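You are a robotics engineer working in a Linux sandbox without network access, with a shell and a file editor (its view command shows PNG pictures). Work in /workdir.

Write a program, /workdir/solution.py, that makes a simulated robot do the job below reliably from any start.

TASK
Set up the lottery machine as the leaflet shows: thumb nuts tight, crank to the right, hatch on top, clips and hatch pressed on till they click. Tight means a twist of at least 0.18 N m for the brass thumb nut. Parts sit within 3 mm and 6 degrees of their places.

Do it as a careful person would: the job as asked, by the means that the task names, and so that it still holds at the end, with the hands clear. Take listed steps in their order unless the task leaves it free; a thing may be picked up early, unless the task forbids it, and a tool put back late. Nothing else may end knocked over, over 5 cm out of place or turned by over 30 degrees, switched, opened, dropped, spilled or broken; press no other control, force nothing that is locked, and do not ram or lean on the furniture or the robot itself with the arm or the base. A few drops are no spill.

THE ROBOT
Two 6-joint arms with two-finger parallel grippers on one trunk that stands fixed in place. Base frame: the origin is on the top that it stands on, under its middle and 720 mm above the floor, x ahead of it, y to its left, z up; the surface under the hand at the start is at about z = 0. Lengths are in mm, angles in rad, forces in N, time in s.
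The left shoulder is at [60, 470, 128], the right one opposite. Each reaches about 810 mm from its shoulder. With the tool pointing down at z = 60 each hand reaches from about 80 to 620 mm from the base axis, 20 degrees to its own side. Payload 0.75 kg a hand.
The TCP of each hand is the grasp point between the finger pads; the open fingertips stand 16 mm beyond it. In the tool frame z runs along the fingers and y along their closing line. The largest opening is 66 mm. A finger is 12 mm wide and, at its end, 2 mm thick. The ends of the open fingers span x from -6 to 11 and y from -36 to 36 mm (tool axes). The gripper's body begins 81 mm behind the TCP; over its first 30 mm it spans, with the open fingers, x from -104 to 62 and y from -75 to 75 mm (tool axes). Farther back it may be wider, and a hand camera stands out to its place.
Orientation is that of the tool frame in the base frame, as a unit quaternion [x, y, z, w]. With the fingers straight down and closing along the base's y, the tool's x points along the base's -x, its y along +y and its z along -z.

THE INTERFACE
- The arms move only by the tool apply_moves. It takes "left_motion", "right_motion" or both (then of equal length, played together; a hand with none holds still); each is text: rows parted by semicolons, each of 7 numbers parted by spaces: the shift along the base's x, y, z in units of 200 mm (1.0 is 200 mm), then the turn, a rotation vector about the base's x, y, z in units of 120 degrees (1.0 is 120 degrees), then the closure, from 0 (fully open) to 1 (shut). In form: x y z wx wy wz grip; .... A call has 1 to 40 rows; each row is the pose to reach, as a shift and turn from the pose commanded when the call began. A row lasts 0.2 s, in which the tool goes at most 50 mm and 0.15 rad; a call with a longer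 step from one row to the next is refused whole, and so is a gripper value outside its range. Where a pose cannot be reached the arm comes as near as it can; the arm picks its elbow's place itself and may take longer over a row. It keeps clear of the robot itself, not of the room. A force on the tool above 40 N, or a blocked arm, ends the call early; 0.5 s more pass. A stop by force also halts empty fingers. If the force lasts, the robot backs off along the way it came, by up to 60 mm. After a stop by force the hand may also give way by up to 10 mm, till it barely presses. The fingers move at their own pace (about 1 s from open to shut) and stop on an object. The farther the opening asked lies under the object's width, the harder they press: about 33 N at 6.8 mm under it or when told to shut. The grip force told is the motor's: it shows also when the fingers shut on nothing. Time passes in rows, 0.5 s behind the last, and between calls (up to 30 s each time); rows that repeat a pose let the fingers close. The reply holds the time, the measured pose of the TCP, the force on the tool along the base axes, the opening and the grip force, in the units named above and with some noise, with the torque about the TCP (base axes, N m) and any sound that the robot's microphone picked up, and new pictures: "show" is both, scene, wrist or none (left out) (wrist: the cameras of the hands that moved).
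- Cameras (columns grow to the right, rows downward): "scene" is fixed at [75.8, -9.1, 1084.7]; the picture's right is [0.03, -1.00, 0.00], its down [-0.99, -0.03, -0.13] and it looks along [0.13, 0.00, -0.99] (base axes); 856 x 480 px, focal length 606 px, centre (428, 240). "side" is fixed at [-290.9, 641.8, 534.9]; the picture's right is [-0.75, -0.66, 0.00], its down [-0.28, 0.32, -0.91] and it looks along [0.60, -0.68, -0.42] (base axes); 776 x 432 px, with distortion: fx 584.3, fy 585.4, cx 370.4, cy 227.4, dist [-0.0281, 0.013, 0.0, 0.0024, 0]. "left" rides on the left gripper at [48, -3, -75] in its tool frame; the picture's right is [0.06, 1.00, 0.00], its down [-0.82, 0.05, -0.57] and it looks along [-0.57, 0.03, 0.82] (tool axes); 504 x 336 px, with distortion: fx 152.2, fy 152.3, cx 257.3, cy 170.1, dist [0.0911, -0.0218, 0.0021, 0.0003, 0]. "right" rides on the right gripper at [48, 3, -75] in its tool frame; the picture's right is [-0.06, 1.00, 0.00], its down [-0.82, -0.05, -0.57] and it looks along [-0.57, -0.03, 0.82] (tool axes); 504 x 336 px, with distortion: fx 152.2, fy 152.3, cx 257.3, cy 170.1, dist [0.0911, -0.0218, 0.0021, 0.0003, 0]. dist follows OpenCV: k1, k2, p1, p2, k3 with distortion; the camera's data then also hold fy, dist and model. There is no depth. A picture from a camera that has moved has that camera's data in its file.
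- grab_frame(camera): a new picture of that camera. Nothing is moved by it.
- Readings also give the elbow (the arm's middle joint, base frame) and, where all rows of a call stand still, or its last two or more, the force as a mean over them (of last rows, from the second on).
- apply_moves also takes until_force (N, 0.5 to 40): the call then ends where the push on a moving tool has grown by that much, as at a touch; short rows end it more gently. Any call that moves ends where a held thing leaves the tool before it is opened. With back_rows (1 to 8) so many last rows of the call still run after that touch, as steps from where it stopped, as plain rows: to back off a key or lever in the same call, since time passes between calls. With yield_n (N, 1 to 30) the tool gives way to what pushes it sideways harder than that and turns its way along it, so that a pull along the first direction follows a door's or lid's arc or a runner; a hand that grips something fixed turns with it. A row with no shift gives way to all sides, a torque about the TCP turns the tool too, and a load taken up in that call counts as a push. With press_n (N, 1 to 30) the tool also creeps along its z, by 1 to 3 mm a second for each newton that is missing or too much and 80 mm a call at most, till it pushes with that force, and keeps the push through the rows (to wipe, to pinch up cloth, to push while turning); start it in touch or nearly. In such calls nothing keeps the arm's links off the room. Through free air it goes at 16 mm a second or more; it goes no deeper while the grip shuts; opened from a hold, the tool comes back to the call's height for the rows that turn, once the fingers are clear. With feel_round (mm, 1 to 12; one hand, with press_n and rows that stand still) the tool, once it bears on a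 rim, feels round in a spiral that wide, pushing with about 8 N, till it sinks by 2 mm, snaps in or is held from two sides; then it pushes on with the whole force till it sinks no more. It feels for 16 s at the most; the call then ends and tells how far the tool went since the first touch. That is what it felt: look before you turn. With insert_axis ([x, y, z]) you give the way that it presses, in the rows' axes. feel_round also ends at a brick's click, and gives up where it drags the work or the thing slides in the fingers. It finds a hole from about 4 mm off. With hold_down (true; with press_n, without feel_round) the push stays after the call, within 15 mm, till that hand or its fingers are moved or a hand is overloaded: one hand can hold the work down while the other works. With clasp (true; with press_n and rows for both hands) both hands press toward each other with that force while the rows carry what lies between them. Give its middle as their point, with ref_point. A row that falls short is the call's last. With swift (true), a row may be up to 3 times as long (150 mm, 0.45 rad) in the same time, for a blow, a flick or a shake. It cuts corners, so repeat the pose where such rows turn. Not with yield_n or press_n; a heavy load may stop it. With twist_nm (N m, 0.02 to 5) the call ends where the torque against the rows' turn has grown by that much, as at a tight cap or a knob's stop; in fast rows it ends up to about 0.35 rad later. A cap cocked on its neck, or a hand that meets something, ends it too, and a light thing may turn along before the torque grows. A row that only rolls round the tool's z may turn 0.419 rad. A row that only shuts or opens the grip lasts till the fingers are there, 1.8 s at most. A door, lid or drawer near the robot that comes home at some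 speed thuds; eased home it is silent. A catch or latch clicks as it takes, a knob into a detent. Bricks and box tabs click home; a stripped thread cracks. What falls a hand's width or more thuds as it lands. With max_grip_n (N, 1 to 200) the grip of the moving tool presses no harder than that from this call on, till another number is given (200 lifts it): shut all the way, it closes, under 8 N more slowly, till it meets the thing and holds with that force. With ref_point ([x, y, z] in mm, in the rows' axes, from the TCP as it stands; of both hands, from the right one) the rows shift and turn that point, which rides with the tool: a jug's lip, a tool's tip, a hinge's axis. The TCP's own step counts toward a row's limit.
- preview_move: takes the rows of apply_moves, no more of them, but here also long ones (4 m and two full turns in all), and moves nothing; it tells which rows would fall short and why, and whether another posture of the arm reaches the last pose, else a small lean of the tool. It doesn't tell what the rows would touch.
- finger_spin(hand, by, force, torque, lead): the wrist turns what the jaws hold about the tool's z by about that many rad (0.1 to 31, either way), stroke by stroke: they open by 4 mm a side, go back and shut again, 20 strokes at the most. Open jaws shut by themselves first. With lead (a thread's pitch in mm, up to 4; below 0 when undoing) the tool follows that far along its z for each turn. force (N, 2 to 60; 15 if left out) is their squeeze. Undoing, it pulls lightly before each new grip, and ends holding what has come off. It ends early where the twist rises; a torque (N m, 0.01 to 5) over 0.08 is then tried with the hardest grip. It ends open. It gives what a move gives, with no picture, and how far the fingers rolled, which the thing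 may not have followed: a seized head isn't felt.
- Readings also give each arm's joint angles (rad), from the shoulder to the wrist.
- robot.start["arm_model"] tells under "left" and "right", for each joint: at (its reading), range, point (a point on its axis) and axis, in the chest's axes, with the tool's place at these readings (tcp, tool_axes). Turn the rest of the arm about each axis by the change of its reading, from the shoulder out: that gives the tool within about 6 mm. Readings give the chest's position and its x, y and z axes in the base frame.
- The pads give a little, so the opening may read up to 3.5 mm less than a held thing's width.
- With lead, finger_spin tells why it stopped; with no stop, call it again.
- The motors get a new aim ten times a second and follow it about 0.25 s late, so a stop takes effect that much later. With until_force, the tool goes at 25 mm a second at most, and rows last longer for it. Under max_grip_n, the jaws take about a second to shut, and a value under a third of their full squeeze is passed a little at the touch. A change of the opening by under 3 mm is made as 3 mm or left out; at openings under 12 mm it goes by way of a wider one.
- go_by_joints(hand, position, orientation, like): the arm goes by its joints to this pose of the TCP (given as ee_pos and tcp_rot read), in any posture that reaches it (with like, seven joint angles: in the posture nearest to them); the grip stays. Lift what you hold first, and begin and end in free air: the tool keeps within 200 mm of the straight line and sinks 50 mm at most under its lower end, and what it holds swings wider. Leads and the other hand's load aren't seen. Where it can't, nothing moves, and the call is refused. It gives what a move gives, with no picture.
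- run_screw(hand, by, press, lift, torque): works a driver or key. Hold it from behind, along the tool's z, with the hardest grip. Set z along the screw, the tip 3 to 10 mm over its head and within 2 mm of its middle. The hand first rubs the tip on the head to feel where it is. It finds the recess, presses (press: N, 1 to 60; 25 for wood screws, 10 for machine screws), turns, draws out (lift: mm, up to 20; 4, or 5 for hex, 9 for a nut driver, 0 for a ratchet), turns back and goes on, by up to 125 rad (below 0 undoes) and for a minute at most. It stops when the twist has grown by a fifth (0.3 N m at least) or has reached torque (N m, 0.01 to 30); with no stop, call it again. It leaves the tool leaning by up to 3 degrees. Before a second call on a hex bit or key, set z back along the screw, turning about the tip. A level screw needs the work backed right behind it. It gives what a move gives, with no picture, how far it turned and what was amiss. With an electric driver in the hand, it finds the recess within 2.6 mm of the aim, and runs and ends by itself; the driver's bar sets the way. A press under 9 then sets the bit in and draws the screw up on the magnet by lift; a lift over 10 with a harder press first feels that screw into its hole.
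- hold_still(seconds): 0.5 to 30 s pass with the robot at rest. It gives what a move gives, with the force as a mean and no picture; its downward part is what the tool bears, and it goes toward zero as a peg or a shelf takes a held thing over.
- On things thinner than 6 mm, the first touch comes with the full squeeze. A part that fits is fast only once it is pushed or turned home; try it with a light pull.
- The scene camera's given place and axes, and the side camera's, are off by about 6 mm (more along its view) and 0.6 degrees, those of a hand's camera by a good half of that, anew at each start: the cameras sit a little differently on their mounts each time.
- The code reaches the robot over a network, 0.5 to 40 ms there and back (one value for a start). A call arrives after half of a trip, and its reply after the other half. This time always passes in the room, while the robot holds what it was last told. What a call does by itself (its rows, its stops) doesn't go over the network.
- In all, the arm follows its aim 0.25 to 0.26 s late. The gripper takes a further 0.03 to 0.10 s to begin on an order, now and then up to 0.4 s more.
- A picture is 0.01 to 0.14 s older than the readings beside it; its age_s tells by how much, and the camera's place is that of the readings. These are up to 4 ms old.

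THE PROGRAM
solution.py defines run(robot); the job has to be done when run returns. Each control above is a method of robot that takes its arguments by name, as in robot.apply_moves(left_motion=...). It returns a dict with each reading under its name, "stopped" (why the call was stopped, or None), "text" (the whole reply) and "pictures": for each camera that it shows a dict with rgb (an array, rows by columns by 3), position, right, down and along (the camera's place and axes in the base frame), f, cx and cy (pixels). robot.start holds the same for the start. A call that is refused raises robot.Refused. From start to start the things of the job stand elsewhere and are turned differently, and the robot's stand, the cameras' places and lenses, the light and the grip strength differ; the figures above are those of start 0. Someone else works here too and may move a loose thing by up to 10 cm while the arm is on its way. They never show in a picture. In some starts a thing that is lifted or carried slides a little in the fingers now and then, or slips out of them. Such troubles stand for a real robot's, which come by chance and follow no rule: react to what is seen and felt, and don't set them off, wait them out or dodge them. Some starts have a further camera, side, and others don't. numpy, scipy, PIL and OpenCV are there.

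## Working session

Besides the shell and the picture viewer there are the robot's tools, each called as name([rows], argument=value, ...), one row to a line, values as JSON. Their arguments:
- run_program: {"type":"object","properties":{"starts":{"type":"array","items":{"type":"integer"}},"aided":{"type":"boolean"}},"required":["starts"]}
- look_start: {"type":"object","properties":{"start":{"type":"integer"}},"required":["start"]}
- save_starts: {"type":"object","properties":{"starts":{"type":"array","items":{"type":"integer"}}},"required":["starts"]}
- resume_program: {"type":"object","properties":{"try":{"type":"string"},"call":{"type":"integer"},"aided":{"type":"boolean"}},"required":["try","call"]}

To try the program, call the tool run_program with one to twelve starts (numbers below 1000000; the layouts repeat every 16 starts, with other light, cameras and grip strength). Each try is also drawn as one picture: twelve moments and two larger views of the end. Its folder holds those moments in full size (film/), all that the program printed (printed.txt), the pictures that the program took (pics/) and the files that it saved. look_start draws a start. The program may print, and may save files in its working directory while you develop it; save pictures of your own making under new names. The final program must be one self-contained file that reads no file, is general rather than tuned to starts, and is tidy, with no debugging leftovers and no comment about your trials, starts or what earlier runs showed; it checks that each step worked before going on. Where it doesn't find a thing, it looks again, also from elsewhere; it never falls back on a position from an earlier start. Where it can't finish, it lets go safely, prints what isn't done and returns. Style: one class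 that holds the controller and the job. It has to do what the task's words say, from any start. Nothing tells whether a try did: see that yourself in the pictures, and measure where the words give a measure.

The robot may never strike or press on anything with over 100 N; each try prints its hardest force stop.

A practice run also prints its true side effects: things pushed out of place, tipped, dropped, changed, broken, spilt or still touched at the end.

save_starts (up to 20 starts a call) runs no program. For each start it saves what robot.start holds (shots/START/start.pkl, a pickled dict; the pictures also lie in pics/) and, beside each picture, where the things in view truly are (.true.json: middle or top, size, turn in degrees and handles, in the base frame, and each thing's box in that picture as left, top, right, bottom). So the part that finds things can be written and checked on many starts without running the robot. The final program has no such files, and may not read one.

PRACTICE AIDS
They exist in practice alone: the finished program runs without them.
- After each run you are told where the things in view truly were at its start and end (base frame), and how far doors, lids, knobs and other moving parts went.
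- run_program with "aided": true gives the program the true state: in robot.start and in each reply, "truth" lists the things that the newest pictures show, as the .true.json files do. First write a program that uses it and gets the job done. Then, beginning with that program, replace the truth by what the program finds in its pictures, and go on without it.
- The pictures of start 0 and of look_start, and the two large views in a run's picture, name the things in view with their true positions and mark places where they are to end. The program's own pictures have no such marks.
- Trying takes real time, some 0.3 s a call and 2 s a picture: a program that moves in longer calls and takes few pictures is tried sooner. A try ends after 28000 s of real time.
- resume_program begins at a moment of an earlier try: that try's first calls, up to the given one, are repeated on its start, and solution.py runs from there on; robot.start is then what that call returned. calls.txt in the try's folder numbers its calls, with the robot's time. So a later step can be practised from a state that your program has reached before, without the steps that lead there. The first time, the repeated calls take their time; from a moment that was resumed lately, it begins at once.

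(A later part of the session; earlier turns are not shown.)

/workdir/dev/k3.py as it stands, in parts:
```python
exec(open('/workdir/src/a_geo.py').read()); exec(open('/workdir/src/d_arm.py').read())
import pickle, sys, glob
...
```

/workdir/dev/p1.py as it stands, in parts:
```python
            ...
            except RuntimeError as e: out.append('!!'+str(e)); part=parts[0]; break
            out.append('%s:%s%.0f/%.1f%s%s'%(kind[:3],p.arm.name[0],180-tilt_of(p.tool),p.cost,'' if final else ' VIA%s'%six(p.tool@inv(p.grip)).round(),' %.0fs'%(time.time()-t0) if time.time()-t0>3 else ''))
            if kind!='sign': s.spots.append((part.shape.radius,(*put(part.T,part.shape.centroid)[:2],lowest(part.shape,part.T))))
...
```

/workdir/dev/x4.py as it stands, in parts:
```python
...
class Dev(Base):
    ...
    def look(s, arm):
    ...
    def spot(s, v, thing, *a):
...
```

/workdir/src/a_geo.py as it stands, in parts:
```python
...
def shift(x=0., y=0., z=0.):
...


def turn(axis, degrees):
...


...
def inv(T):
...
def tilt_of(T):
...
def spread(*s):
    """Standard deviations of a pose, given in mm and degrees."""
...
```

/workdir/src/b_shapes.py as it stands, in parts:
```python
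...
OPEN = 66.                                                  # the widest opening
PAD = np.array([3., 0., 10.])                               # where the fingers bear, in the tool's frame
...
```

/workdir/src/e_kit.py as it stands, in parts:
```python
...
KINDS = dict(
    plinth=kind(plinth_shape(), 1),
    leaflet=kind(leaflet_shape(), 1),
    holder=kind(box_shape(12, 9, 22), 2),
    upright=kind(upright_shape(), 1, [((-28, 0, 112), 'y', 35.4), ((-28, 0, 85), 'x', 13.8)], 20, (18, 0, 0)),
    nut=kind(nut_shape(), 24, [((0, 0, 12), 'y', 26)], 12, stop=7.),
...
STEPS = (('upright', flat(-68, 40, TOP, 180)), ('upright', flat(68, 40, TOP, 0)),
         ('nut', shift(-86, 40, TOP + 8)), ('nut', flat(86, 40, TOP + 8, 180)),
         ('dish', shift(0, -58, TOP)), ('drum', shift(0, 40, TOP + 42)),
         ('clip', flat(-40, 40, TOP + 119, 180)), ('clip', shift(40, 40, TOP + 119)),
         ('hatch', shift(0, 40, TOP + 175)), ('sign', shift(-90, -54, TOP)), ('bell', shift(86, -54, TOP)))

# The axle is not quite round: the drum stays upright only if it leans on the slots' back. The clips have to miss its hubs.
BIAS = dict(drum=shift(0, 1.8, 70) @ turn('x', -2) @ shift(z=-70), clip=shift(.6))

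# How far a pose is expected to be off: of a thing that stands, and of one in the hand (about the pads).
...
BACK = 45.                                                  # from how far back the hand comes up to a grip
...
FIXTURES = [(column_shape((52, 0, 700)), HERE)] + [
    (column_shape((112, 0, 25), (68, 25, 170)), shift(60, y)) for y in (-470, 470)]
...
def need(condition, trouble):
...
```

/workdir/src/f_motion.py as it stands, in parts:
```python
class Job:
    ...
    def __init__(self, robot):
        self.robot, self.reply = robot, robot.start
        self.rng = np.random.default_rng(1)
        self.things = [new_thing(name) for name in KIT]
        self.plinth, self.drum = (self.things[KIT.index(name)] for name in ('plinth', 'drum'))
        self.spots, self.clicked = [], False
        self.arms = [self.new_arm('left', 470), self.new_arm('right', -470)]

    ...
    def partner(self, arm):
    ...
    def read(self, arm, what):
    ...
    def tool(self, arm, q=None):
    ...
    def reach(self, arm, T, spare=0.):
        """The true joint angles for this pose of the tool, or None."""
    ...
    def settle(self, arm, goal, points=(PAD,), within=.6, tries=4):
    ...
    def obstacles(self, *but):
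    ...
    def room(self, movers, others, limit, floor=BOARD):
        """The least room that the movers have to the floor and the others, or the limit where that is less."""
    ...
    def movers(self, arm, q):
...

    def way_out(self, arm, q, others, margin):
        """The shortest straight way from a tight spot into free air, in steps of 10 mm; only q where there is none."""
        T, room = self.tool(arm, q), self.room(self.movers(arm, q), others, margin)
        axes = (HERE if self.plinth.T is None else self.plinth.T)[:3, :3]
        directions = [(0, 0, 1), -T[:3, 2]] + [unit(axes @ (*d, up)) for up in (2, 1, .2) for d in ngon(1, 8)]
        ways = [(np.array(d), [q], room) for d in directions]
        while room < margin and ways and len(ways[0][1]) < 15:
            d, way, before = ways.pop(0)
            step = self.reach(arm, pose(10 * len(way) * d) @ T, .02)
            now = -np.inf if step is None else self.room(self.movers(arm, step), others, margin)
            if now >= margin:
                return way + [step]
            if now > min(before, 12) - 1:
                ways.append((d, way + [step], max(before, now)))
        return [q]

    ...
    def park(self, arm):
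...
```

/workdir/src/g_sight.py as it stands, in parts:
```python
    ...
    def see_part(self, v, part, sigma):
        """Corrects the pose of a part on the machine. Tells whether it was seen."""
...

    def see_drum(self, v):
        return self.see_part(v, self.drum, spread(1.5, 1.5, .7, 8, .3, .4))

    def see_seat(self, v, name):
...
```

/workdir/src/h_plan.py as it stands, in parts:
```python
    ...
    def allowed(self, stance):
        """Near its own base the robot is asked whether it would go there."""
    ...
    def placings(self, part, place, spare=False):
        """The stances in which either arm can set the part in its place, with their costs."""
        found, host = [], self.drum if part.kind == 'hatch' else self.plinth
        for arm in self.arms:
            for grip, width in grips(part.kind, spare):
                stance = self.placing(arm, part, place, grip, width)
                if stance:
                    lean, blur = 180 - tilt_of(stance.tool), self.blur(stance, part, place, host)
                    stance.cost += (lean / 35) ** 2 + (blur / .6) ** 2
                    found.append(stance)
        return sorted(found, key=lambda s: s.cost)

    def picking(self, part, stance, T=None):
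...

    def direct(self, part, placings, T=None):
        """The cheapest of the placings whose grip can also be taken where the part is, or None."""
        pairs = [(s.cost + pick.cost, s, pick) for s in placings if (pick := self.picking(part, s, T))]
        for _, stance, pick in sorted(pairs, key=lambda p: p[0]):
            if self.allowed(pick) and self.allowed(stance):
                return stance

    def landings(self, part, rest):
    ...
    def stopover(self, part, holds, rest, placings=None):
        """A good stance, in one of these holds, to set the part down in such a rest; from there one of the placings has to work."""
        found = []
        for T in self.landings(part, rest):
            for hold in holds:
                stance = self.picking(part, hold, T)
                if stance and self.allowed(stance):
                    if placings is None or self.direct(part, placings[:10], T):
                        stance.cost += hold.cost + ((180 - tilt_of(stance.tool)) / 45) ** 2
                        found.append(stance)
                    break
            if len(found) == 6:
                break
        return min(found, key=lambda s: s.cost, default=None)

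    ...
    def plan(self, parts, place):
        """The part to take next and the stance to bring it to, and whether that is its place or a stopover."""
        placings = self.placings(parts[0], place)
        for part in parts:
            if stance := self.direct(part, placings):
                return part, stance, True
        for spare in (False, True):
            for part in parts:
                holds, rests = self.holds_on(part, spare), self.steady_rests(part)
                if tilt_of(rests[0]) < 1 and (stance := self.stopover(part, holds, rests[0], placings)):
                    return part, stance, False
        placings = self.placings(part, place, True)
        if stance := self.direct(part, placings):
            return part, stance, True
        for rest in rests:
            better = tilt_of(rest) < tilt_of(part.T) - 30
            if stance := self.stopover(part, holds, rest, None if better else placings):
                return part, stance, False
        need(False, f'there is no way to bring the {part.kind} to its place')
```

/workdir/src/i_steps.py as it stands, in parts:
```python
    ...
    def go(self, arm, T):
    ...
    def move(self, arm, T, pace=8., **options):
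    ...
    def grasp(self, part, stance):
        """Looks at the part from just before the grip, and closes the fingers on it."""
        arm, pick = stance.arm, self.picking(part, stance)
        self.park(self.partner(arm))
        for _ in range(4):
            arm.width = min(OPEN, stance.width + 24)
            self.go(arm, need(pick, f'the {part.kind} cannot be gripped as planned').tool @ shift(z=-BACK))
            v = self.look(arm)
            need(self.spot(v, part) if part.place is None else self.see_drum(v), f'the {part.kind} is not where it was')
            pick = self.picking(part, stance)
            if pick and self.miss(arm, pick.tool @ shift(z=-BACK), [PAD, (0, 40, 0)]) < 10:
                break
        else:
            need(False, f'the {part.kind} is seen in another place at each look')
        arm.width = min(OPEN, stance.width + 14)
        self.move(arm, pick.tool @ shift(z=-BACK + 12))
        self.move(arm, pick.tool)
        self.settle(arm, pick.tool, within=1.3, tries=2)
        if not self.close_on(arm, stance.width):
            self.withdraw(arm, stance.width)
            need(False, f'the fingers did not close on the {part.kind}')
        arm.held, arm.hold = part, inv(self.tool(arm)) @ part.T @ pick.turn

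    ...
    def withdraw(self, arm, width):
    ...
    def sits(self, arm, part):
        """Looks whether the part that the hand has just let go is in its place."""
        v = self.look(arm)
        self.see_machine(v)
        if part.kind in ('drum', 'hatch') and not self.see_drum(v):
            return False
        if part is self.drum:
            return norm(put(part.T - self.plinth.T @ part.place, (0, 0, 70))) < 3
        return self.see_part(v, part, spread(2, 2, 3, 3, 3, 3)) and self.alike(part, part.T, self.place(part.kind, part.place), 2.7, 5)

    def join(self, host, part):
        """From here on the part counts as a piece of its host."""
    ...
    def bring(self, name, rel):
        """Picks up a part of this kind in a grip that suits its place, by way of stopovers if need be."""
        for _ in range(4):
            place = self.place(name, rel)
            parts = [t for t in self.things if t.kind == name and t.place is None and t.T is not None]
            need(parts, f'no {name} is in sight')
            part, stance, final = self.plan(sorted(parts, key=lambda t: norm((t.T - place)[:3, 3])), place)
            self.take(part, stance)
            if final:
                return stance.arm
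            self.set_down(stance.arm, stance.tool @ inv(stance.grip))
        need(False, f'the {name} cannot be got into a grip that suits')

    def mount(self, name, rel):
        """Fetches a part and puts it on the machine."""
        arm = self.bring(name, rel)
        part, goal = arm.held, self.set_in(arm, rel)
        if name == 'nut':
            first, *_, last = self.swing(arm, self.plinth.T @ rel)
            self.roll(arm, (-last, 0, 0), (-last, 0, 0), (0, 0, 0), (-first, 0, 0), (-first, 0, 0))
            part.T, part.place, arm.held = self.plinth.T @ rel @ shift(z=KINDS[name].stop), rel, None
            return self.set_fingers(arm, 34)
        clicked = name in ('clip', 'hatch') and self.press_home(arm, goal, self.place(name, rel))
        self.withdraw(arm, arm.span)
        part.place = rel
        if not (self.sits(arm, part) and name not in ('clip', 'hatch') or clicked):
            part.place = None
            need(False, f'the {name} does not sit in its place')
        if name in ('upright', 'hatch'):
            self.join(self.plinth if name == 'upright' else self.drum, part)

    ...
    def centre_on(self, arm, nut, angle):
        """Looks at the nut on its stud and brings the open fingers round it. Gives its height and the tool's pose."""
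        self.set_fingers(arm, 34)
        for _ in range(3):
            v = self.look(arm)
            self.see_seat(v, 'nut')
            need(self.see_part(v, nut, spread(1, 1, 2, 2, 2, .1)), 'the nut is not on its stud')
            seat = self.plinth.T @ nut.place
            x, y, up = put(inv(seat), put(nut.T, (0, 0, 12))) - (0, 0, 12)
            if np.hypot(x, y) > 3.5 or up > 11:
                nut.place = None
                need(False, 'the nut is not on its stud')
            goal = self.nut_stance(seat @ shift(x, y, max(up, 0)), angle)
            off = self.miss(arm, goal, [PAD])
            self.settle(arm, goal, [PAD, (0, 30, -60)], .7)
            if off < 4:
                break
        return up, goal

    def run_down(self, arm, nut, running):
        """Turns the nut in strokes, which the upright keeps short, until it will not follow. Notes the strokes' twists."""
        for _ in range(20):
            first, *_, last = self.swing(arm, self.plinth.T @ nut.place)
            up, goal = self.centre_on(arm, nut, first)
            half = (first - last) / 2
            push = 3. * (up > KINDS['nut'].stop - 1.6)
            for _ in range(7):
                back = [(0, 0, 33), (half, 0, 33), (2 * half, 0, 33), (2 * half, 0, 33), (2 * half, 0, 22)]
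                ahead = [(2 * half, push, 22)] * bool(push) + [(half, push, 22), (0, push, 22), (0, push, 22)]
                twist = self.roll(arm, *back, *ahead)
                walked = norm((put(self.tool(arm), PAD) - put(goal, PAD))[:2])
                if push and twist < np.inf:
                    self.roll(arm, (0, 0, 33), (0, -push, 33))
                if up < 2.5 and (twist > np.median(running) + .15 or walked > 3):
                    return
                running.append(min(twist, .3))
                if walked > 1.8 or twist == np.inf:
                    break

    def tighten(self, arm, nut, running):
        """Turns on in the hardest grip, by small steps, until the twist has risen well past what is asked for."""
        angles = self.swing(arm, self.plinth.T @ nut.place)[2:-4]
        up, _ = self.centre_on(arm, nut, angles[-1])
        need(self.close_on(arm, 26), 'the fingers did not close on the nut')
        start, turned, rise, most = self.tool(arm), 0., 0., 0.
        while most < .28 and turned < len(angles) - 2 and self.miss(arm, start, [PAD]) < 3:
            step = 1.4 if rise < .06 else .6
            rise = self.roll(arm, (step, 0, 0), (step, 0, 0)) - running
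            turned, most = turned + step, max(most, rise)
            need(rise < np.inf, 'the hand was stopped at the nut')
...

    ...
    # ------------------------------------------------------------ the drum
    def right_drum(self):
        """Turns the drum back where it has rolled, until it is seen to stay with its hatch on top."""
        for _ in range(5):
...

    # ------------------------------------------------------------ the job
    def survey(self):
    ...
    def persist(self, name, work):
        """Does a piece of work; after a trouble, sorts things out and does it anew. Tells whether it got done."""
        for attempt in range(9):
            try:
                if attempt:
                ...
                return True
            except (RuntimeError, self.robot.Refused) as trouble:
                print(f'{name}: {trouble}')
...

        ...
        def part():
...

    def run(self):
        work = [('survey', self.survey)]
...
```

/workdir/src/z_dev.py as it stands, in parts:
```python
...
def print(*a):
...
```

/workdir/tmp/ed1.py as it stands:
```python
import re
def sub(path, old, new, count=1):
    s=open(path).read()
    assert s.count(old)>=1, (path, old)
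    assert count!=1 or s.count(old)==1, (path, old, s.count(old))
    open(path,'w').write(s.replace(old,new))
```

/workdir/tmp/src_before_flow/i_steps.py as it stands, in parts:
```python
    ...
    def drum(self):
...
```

```bash
cd /workdir; cat > tmp/e.py <<'EOF'
from ed1 import sub
E,F,G,H,I=['/workdir/src/'+n for n in ('e_kit.py','f_motion.py','g_sight.py','h_plan.py','i_steps.py')]
# drum
sub(E,"""# The axle is not quite round: the drum stays upright only if it leans on the slots' back. The clips have to miss its hubs.
BIAS = dict(drum=shift(0, 1.8, 70) @ turn('x', -2) @ shift(z=-70), clip=shift(.6))
""","""BIAS = dict(clip=shift(.6))                                 # the clips have to miss the drum's hubs

# The axle is not quite round: the drum stays upright only if it is left leaning a little on the slots' back.
WEDGED = shift(0, 3, 68) @ turn('x', -1.2) @ shift(z=-70)
""")
sub(G,"""        return self.see_part(v, self.drum, spread(1.5, 1.5, .7, 8, .3, .4))
""","""        \"\"\"Corrects how far the drum has turned in its slots. Tells whether it was seen there.\"\"\"
        def in_slots():
            axle = self.plinth.T @ self.drum.place @ shift(z=70)
            T = inv(axle) @ self.drum.T
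            return axle @ turn('x', np.degrees(np.arctan2(T[2, 1], T[2, 2]))) @ shift(z=-70)

        self.drum.T = in_slots()
        return self.see_part(v, self.drum, spread(1.5, 1.2, .5, 8, .3, .4))
""")
s=open(G).read()
s=s.replace("""        def in_slots():
            axle = self.plinth.T @ self.drum.place @ shift(z=70)
            T = inv(axle) @ self.drum.T
            return axle @ turn('x', np.degrees(np.arctan2(T[2, 1], T[2, 2]))) @ shift(z=-70)

        self.drum.T = in_slots()
""","""        self.drum.T = self.in_slots()
""").replace("""    def see_drum(self, v):""","""    def in_slots(self):
        \"\"\"The drum's pose as far as it is turned, with its axle where it has to lie.\"\"\"
        axle = self.plinth.T @ self.drum.place @ shift(z=70)
        T = inv(axle) @ self.drum.T
        return axle @ turn('x', np.degrees(np.arctan2(T[2, 1], T[2, 2]))) @ shift(z=-70)

    def see_drum(self, v):""")
open(G,'w').write(s)
sub(I,"""            need(self.spot(v, part) if part.place is None else self.see_drum(v), f'the {part.kind} is not where it was')
""","""            if part.place is None:
                need(self.spot(v, part), f'the {part.kind} is not where it was')
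            else:
                self.see_seat(v, 'hatch')
""")
s=open(I).read()
a=s.index("    def right_drum(self):"); b=s.index("    # ------------------------------------------------------------ the job")
s=s[:a]+'''    def wedge(self, arm, rel):
        self.move(arm, self.plinth.T @ rel @ WEDGED @ inv(arm.hold), 3, free=False)

    def right_drum(self):
        """Turns the drum back where it has rolled, until it is seen to stay with its hatch on top."""
        for _ in range(6):
            place = self.plinth.T @ self.drum.place
            stances = [s for s in self.placings(self.drum, place) if self.picking(self.drum, s) and self.allowed(s)]
            stance = need(stances, 'the drum is out of reach')[0]
            arm = stance.arm
            self.park(self.partner(arm))
            arm.width = OPEN
            self.go(arm, stance.tool @ shift(z=-BACK))
            self.robot.hold_still(seconds=4)
            self.see_seat(self.look(arm), 'hatch')
            if tilt_of(inv(self.plinth.T) @ self.drum.T) < 3:
                return
            self.grasp(self.drum, stance)
            arm.hold = inv(self.tool(arm)) @ self.in_slots()
            self.wedge(arm, self.drum.place)
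            self.withdraw(arm, arm.span)
        need(False, 'the drum does not stay upright')

'''+s[b:]
a=s.index("    def run(self):")
s=s[:a]+'''    def stand_back(self):
        need(not any(arm.held for arm in self.arms), 'a hand is not free')
        need(all([self.park(arm) for arm in self.arms]), 'a hand is not clear')

    def run(self):
        work, right_drum = [('survey', self.survey)], [('drum', self.right_drum)]
        for name, rel in STEPS:
            step = [(name, partial(self.step, name, rel))]
            work += right_drum + step + right_drum if name == 'hatch' else step + right_drum * (name in ('drum', 'bell'))
        while work and self.persist(*work[0]):
            del work[0]
        self.persist('hands', self.stand_back)
        if work:
            print('Not done:', ', '.join(name for name, _ in work))
'''
open(I,'w').write(s)
sub(I,"""        clicked = name in ('clip', 'hatch') and""","""        if name == 'drum':
            self.wedge(arm, rel)
        clicked = name in ('clip', 'hatch') and""")
sub(I,"except (RuntimeError, self.robot.Refused) as trouble:","except (RuntimeError, ValueError, IndexError, self.robot.Refused) as trouble:")
sub(I,"self.place(part.kind, part.place), 2.7, 5)","self.place(part.kind, part.place), 3.3, 6)")
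sub(G,".38, 7)",".38, 10)")
# nut
sub(I,"self.settle(arm, goal, [PAD, (0, 30, -60)], .7)","self.settle(arm, goal, [PAD, (0, 30, -60)], 1., 3)")
sub(I,"if walked > 1.8 or twist","if walked > 2.3 or twist")
sub(I,"step = 1.4 if rise < .06 else .6","step = 2.2 if rise < .07 else .7")
# plan
sub(H,'''    def direct(self, part, placings, T=None):
        """The cheapest of the placings whose grip can also be taken where the part is, or None."""
        pairs = [(s.cost + pick.cost, s, pick) for s in placings if (pick := self.picking(part, s, T))]
        for _, stance, pick in sorted(pairs, key=lambda p: p[0]):
            if self.allowed(pick) and self.allowed(stance):
                return stance
''','''    def has_way(self, part, stance, rise):
        """Whether the part can be carried between free air and so far above this stance."""
        arm = SimpleNamespace(**{**vars(stance.arm), 'held': part, 'hold': inv(stance.grip), 'span': stance.width})
        others = self.obstacles(part) + FIXTURES
        way = self.way_out(arm, self.reach(arm, shift(z=rise) @ stance.tool), others, 15, .08)
        return self.room(self.movers(arm, way[-1]), others, 15) >= 15

    def direct(self, part, placings, T=None, limit=14.):
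        """The cheapest of the placings whose grip can also be taken where the part is, or None."""
        pairs = [(s.cost + pick.cost, s, pick) for s in placings if (pick := self.picking(part, s, T))]
        for cost, stance, pick in sorted(pairs, key=lambda p: p[0]):
            if cost < limit and self.allowed(pick) and self.allowed(stance):
                return stance
''')
sub(H,"""                    stance.cost += (lean / 35) ** 2 + (blur / .6) ** 2
""","""                    stance.cost += (lean / 35) ** 2 + (blur / .6) ** 2
                    stance.cost += 8 * (not self.has_way(part, stance, KINDS[part.kind].lift + 12))
                    stance.cost += 2.5 * sum(tried is arm and abs(lean - 180 + tilt) < 15 for tried, tilt in self.tried)
""")
sub(H,"""        if stance := self.direct(part, placings):
            return part, stance, True
        for rest in rests:""","""        if stance := self.direct(part, placings, limit=np.inf):
            return part, stance, True
        for rest in rests:""")
sub(F,"def way_out(self, arm, q, others, margin):","def way_out(self, arm, q, others, margin, spare=.02):")
sub(F,"@ T, .02)","@ T, spare)")
sub(F,"self.spots, self.clicked = [], False","self.spots, self.tried, self.clicked = [], [], False")
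sub(I,"""            if final:
                return stance.arm""","""            if final:
                self.tried.append((stance.arm, tilt_of(stance.tool)))
                return stance.arm""")
sub(I,"""        for attempt in range(9):
            try:""","""        self.tried = []
        for attempt in range(9):
            try:""")
EOF
cd tmp; python3 e.py; cd ..; ./mk dev/x4.py dev/r.py; sed -i 's/180-tilt_of(p.tool),p.cost,/180-tilt_of(p.tool),p.cost+s.picking(part,p).cost,/' dev/p1.py; cd tmp; (python3 ../dev/p1.py 0 1 2 3 4 5 6 7 > a.txt 2>&1 &  python3 ../dev/p1.py 8 9 10 11 12 13 14 15 > b.txt 2>&1; wait); cat a.txt b.txt
```

```text
0 upr:l20/1.0 upr:r0/0.2 nut:l0/2.9 nut:r0/2.9 dis:r10/2.4 dru:l60/7.5 cli:l20/1.6 cli:r20/1.4 hat:l30/2.3 sig:r20/1.5 bel:l30/2.4
1 upr:l20/1.0 upr:r0/0.2 nut:l0/2.9 nut:r0/2.9 dis:r10/2.4 dru:l0/0.0 VIA[380. 120.   8.   0.  -0. -60.] dru:r50/5.4 cli:l20/1.6 cli:r10/1.1 hat:l30/2.4 sig:r20/1.5 bel:l40/2.8
2 upr:l20/1.0 upr:r0/0.2 nut:l0/2.9 nut:r0/2.9 dis:r10/2.4 dru:l0/0.0 VIA[380. 120.   8.   0.  -0. -60.] dru:r50/5.4 cli:l20/1.6 cli:r20/1.4 hat:l30/2.3 sig:r20/1.5 bel:l40/2.8
3 upr:l20/1.1 upr:r0/0.2 nut:l0/2.9 nut:r0/2.9 dis:r10/2.4 dru:l50/5.5 3s cli:l20/1.7 cli:r20/1.4 hat:l30/2.0 sig:r20/1.5 bel:l30/1.2
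4 upr:l20/1.0 upr:r0/0.2 nut:l0/2.9 nut:r0/2.9 dis:r10/2.4 dru:l60/8.3 cli:l20/1.6 cli:r20/1.4 hat:l30/2.4 sig:r20/1.5 bel:l40/2.3
5 upr:l20/0.9 upr:r0/0.2 nut:l0/2.9 nut:r0/2.9 dis:r10/2.4 dru:l60/6.1 cli:l20/1.5 cli:r10/1.1 hat:l30/2.1 sig:r20/1.5 bel:l40/2.1
6 upr:r20/0.9 upr:r0/0.2 nut:r0/2.9 nut:r0/2.9 dis:r10/2.4 dru:l10/0.8 VIA[381.  19.   8.   0.   0. 180.] dru:r20/2.9 cli:r10/1.5 cli:r10/2.4 hat:r20/1.5 sig:r20/1.5 bel:r50/4.7
7 upr:l0/0.2 upr:r10/0.5 nut:l0/2.9 nut:r0/2.9 dis:r0/3.1 dru:l10/2.6 cli:l10/1.1 cli:r10/1.4 hat:l20/1.0 sig:r30/2.3 bel:l10/0.5
8 upr:l20/1.0 upr:r0/0.2 nut:l0/2.9 nut:r0/2.9 dis:r10/2.4 dru:l0/0.0 VIA[365. 129.   8.   0.  -0. -60.] dru:r60/5.3 cli:l20/1.6 cli:r20/1.4 hat:l30/2.4 sig:r20/1.5 bel:l40/2.7
9 upr:l20/0.9 upr:r0/0.2 nut:l0/2.9 nut:r0/2.9 dis:r10/2.4 dru:l0/0.0 VIA[380. 120.   8.   0.  -0. -60.] dru:r50/5.4 cli:l20/1.5 cli:r20/1.4 hat:l30/2.0 sig:r20/1.5 bel:l40/2.8
10 upr:l10/0.4 upr:r10/0.4 nut:l0/2.9 nut:r0/2.9 dis:r10/2.6 dru:l30/4.3 cli:l10/1.1 cli:r10/1.1 hat:l20/1.3 sig:r30/1.5 bel:l20/1.3
11 upr:l20/0.9 upr:r0/0.2 nut:l0/2.9 nut:r0/2.9 dis:r10/2.4 dru:l50/5.7 cli:l20/1.5 cli:r10/1.1 hat:l30/2.0 sig:r20/1.5 bel:l30/1.5
12 upr:l20/0.9 upr:r0/0.2 nut:l0/2.9 nut:r0/2.9 dis:r10/2.4 dru:l50/6.1 cli:l20/1.5 cli:r20/1.4 hat:l30/2.1 sig:r20/1.5 bel:l40/2.0
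13 upr:l20/0.9 upr:r0/0.2 nut:l0/2.9 nut:r0/2.9 dis:r10/2.4 dru:l60/6.6 VIA[ 279. -238.    8.    0.    0.  180.] 3s dru:r10/2.7 cli:l20/1.5 cli:r20/1.4 hat:l30/1.9 sig:r20/1.5 bel:l40/2.2
14 upr:r0/0.3 upr:r40/2.5 nut:r0/2.9 nut:r20/2.1 VIA[ 380. -259.    8.    0.    0.   45.] nut:r0/2.9 dis:r10/2.4 dru:l50/5.7 4s cli:r20/1.4 cli:r40/3.1 hat:l50/3.1 sig:r20/1.5 bel:l10/0.5
15 upr:r20/0.9 upr:r0/0.2 nut:r0/3.0 nut:r0/2.9 dis:r10/2.4 dru:l10/0.6 VIA[ 381.   20.    8.   -0.    0. -160.] 3s dru:r20/4.0 cli:r20/1.4 cli:r40/2.9 hat:r30/1.7 sig:r20/1.5 bel:r50/4.2
```

```bash
cd /workdir; cat > tmp/e.py <<'EOF'
from ed1 import sub
E,F,G,H,I=['/workdir/src/'+n for n in ('e_kit.py','f_motion.py','g_sight.py','h_plan.py','i_steps.py')]
sub(H,"""                    if placings is None or self.direct(part, placings[:10], T):
                        stance.cost += hold.cost + ((180 - tilt_of(stance.tool)) / 45) ** 2
                        found.append(stance)
                    break
            if len(found) == 6:
                break
""","""                    if placings is None or self.direct(part, placings[:14], T):
                        stance.cost += hold.cost + ((180 - tilt_of(stance.tool)) / 45) ** 2 + 8 * (not self.has_way(part, stance, 30))
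                        found.append(stance)
                    break
            if sum(s.cost < 5 for s in found) == 5 or len(found) == 15:
                break
""")
EOF
cd tmp; python3 e.py; cd ..; ./mk dev/x4.py dev/r.py; cd tmp; (python3 ../dev/p1.py 1 6 8 > a.txt 2>&1 &  python3 ../dev/p1.py 13 14 15 > b.txt 2>&1; wait); cat a.txt b.txt
```

```text
1 upr:l20/1.0 upr:r0/0.2 nut:l0/2.9 nut:r0/2.9 dis:r10/2.4 dru:l0/0.0 VIA[380. 120.   8.   0.  -0. -60.] dru:r50/5.4 cli:l20/1.6 cli:r10/1.1 hat:l30/2.4 sig:r20/1.5 bel:l40/2.8
6 upr:r20/0.9 upr:r0/0.2 nut:r0/2.9 nut:r0/2.9 dis:r10/2.4 dru:l10/0.9 VIA[379.  19.   8.  -0.   0.  20.] dru:r30/4.3 cli:r10/1.5 cli:r10/2.4 hat:r20/1.5 sig:r20/1.5 bel:r50/4.7
8 upr:l20/1.0 upr:r0/0.2 nut:l0/2.9 nut:r0/2.9 dis:r10/2.4 dru:l0/0.0 VIA[365. 129.   8.   0.  -0. -60.] 3s dru:r60/5.3 cli:l20/1.6 cli:r20/1.4 hat:l30/2.4 sig:r20/1.5 bel:l40/2.7
13 upr:l20/0.9 upr:r0/0.2 nut:l0/2.9 nut:r0/2.9 dis:r10/2.4 dru:l60/6.6 VIA[ 279. -238.    8.    0.    0.  180.] dru:r10/2.7 cli:l20/1.5 cli:r20/1.4 hat:l30/1.9 sig:r20/1.5 bel:l40/2.2
14 upr:r0/0.3 upr:r40/2.5 nut:r0/2.9 nut:r20/2.1 VIA[ 380. -259.    8.    0.    0.   45.] nut:r0/2.9 dis:r10/2.4 dru:l50/5.7 4s cli:r20/1.4 cli:r40/3.1 hat:l50/3.1 sig:r20/1.5 bel:l10/0.5
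15 upr:r20/0.9 upr:r0/0.2 nut:r0/3.0 nut:r0/2.9 dis:r10/2.4 dru:l10/0.6 VIA[380.  19.   8.   0.  -0.  40.] dru:r50/6.1 cli:r20/1.4 cli:r40/2.9 hat:r30/1.7 sig:r20/1.5 bel:r50/4.2
```

```bash
cd /workdir; df -h . | tail -1; du -sh runs; free -m | head -2; tail -3 solution.py
```

```text
/dev/vda        252G  2.9G   79G   4% /
1.2G	runs
               total        used        free      shared  buff/cache   available
Mem:            3984         340        3538          13         331        3644
        print('END', ' '.join('%s%s y%d t%d' % (t['name'].split()[-1], put(inv(P), t['centre']).round().astype(int), wrap(t['yaw'] - yaw_of(P)), t['tilt']) for t in truth if not any(w in t['name'] for w in ('plinth', 'board', 'leaflet'))))
def run(robot):
    s = Dev(robot); s.run(); s.report()
```

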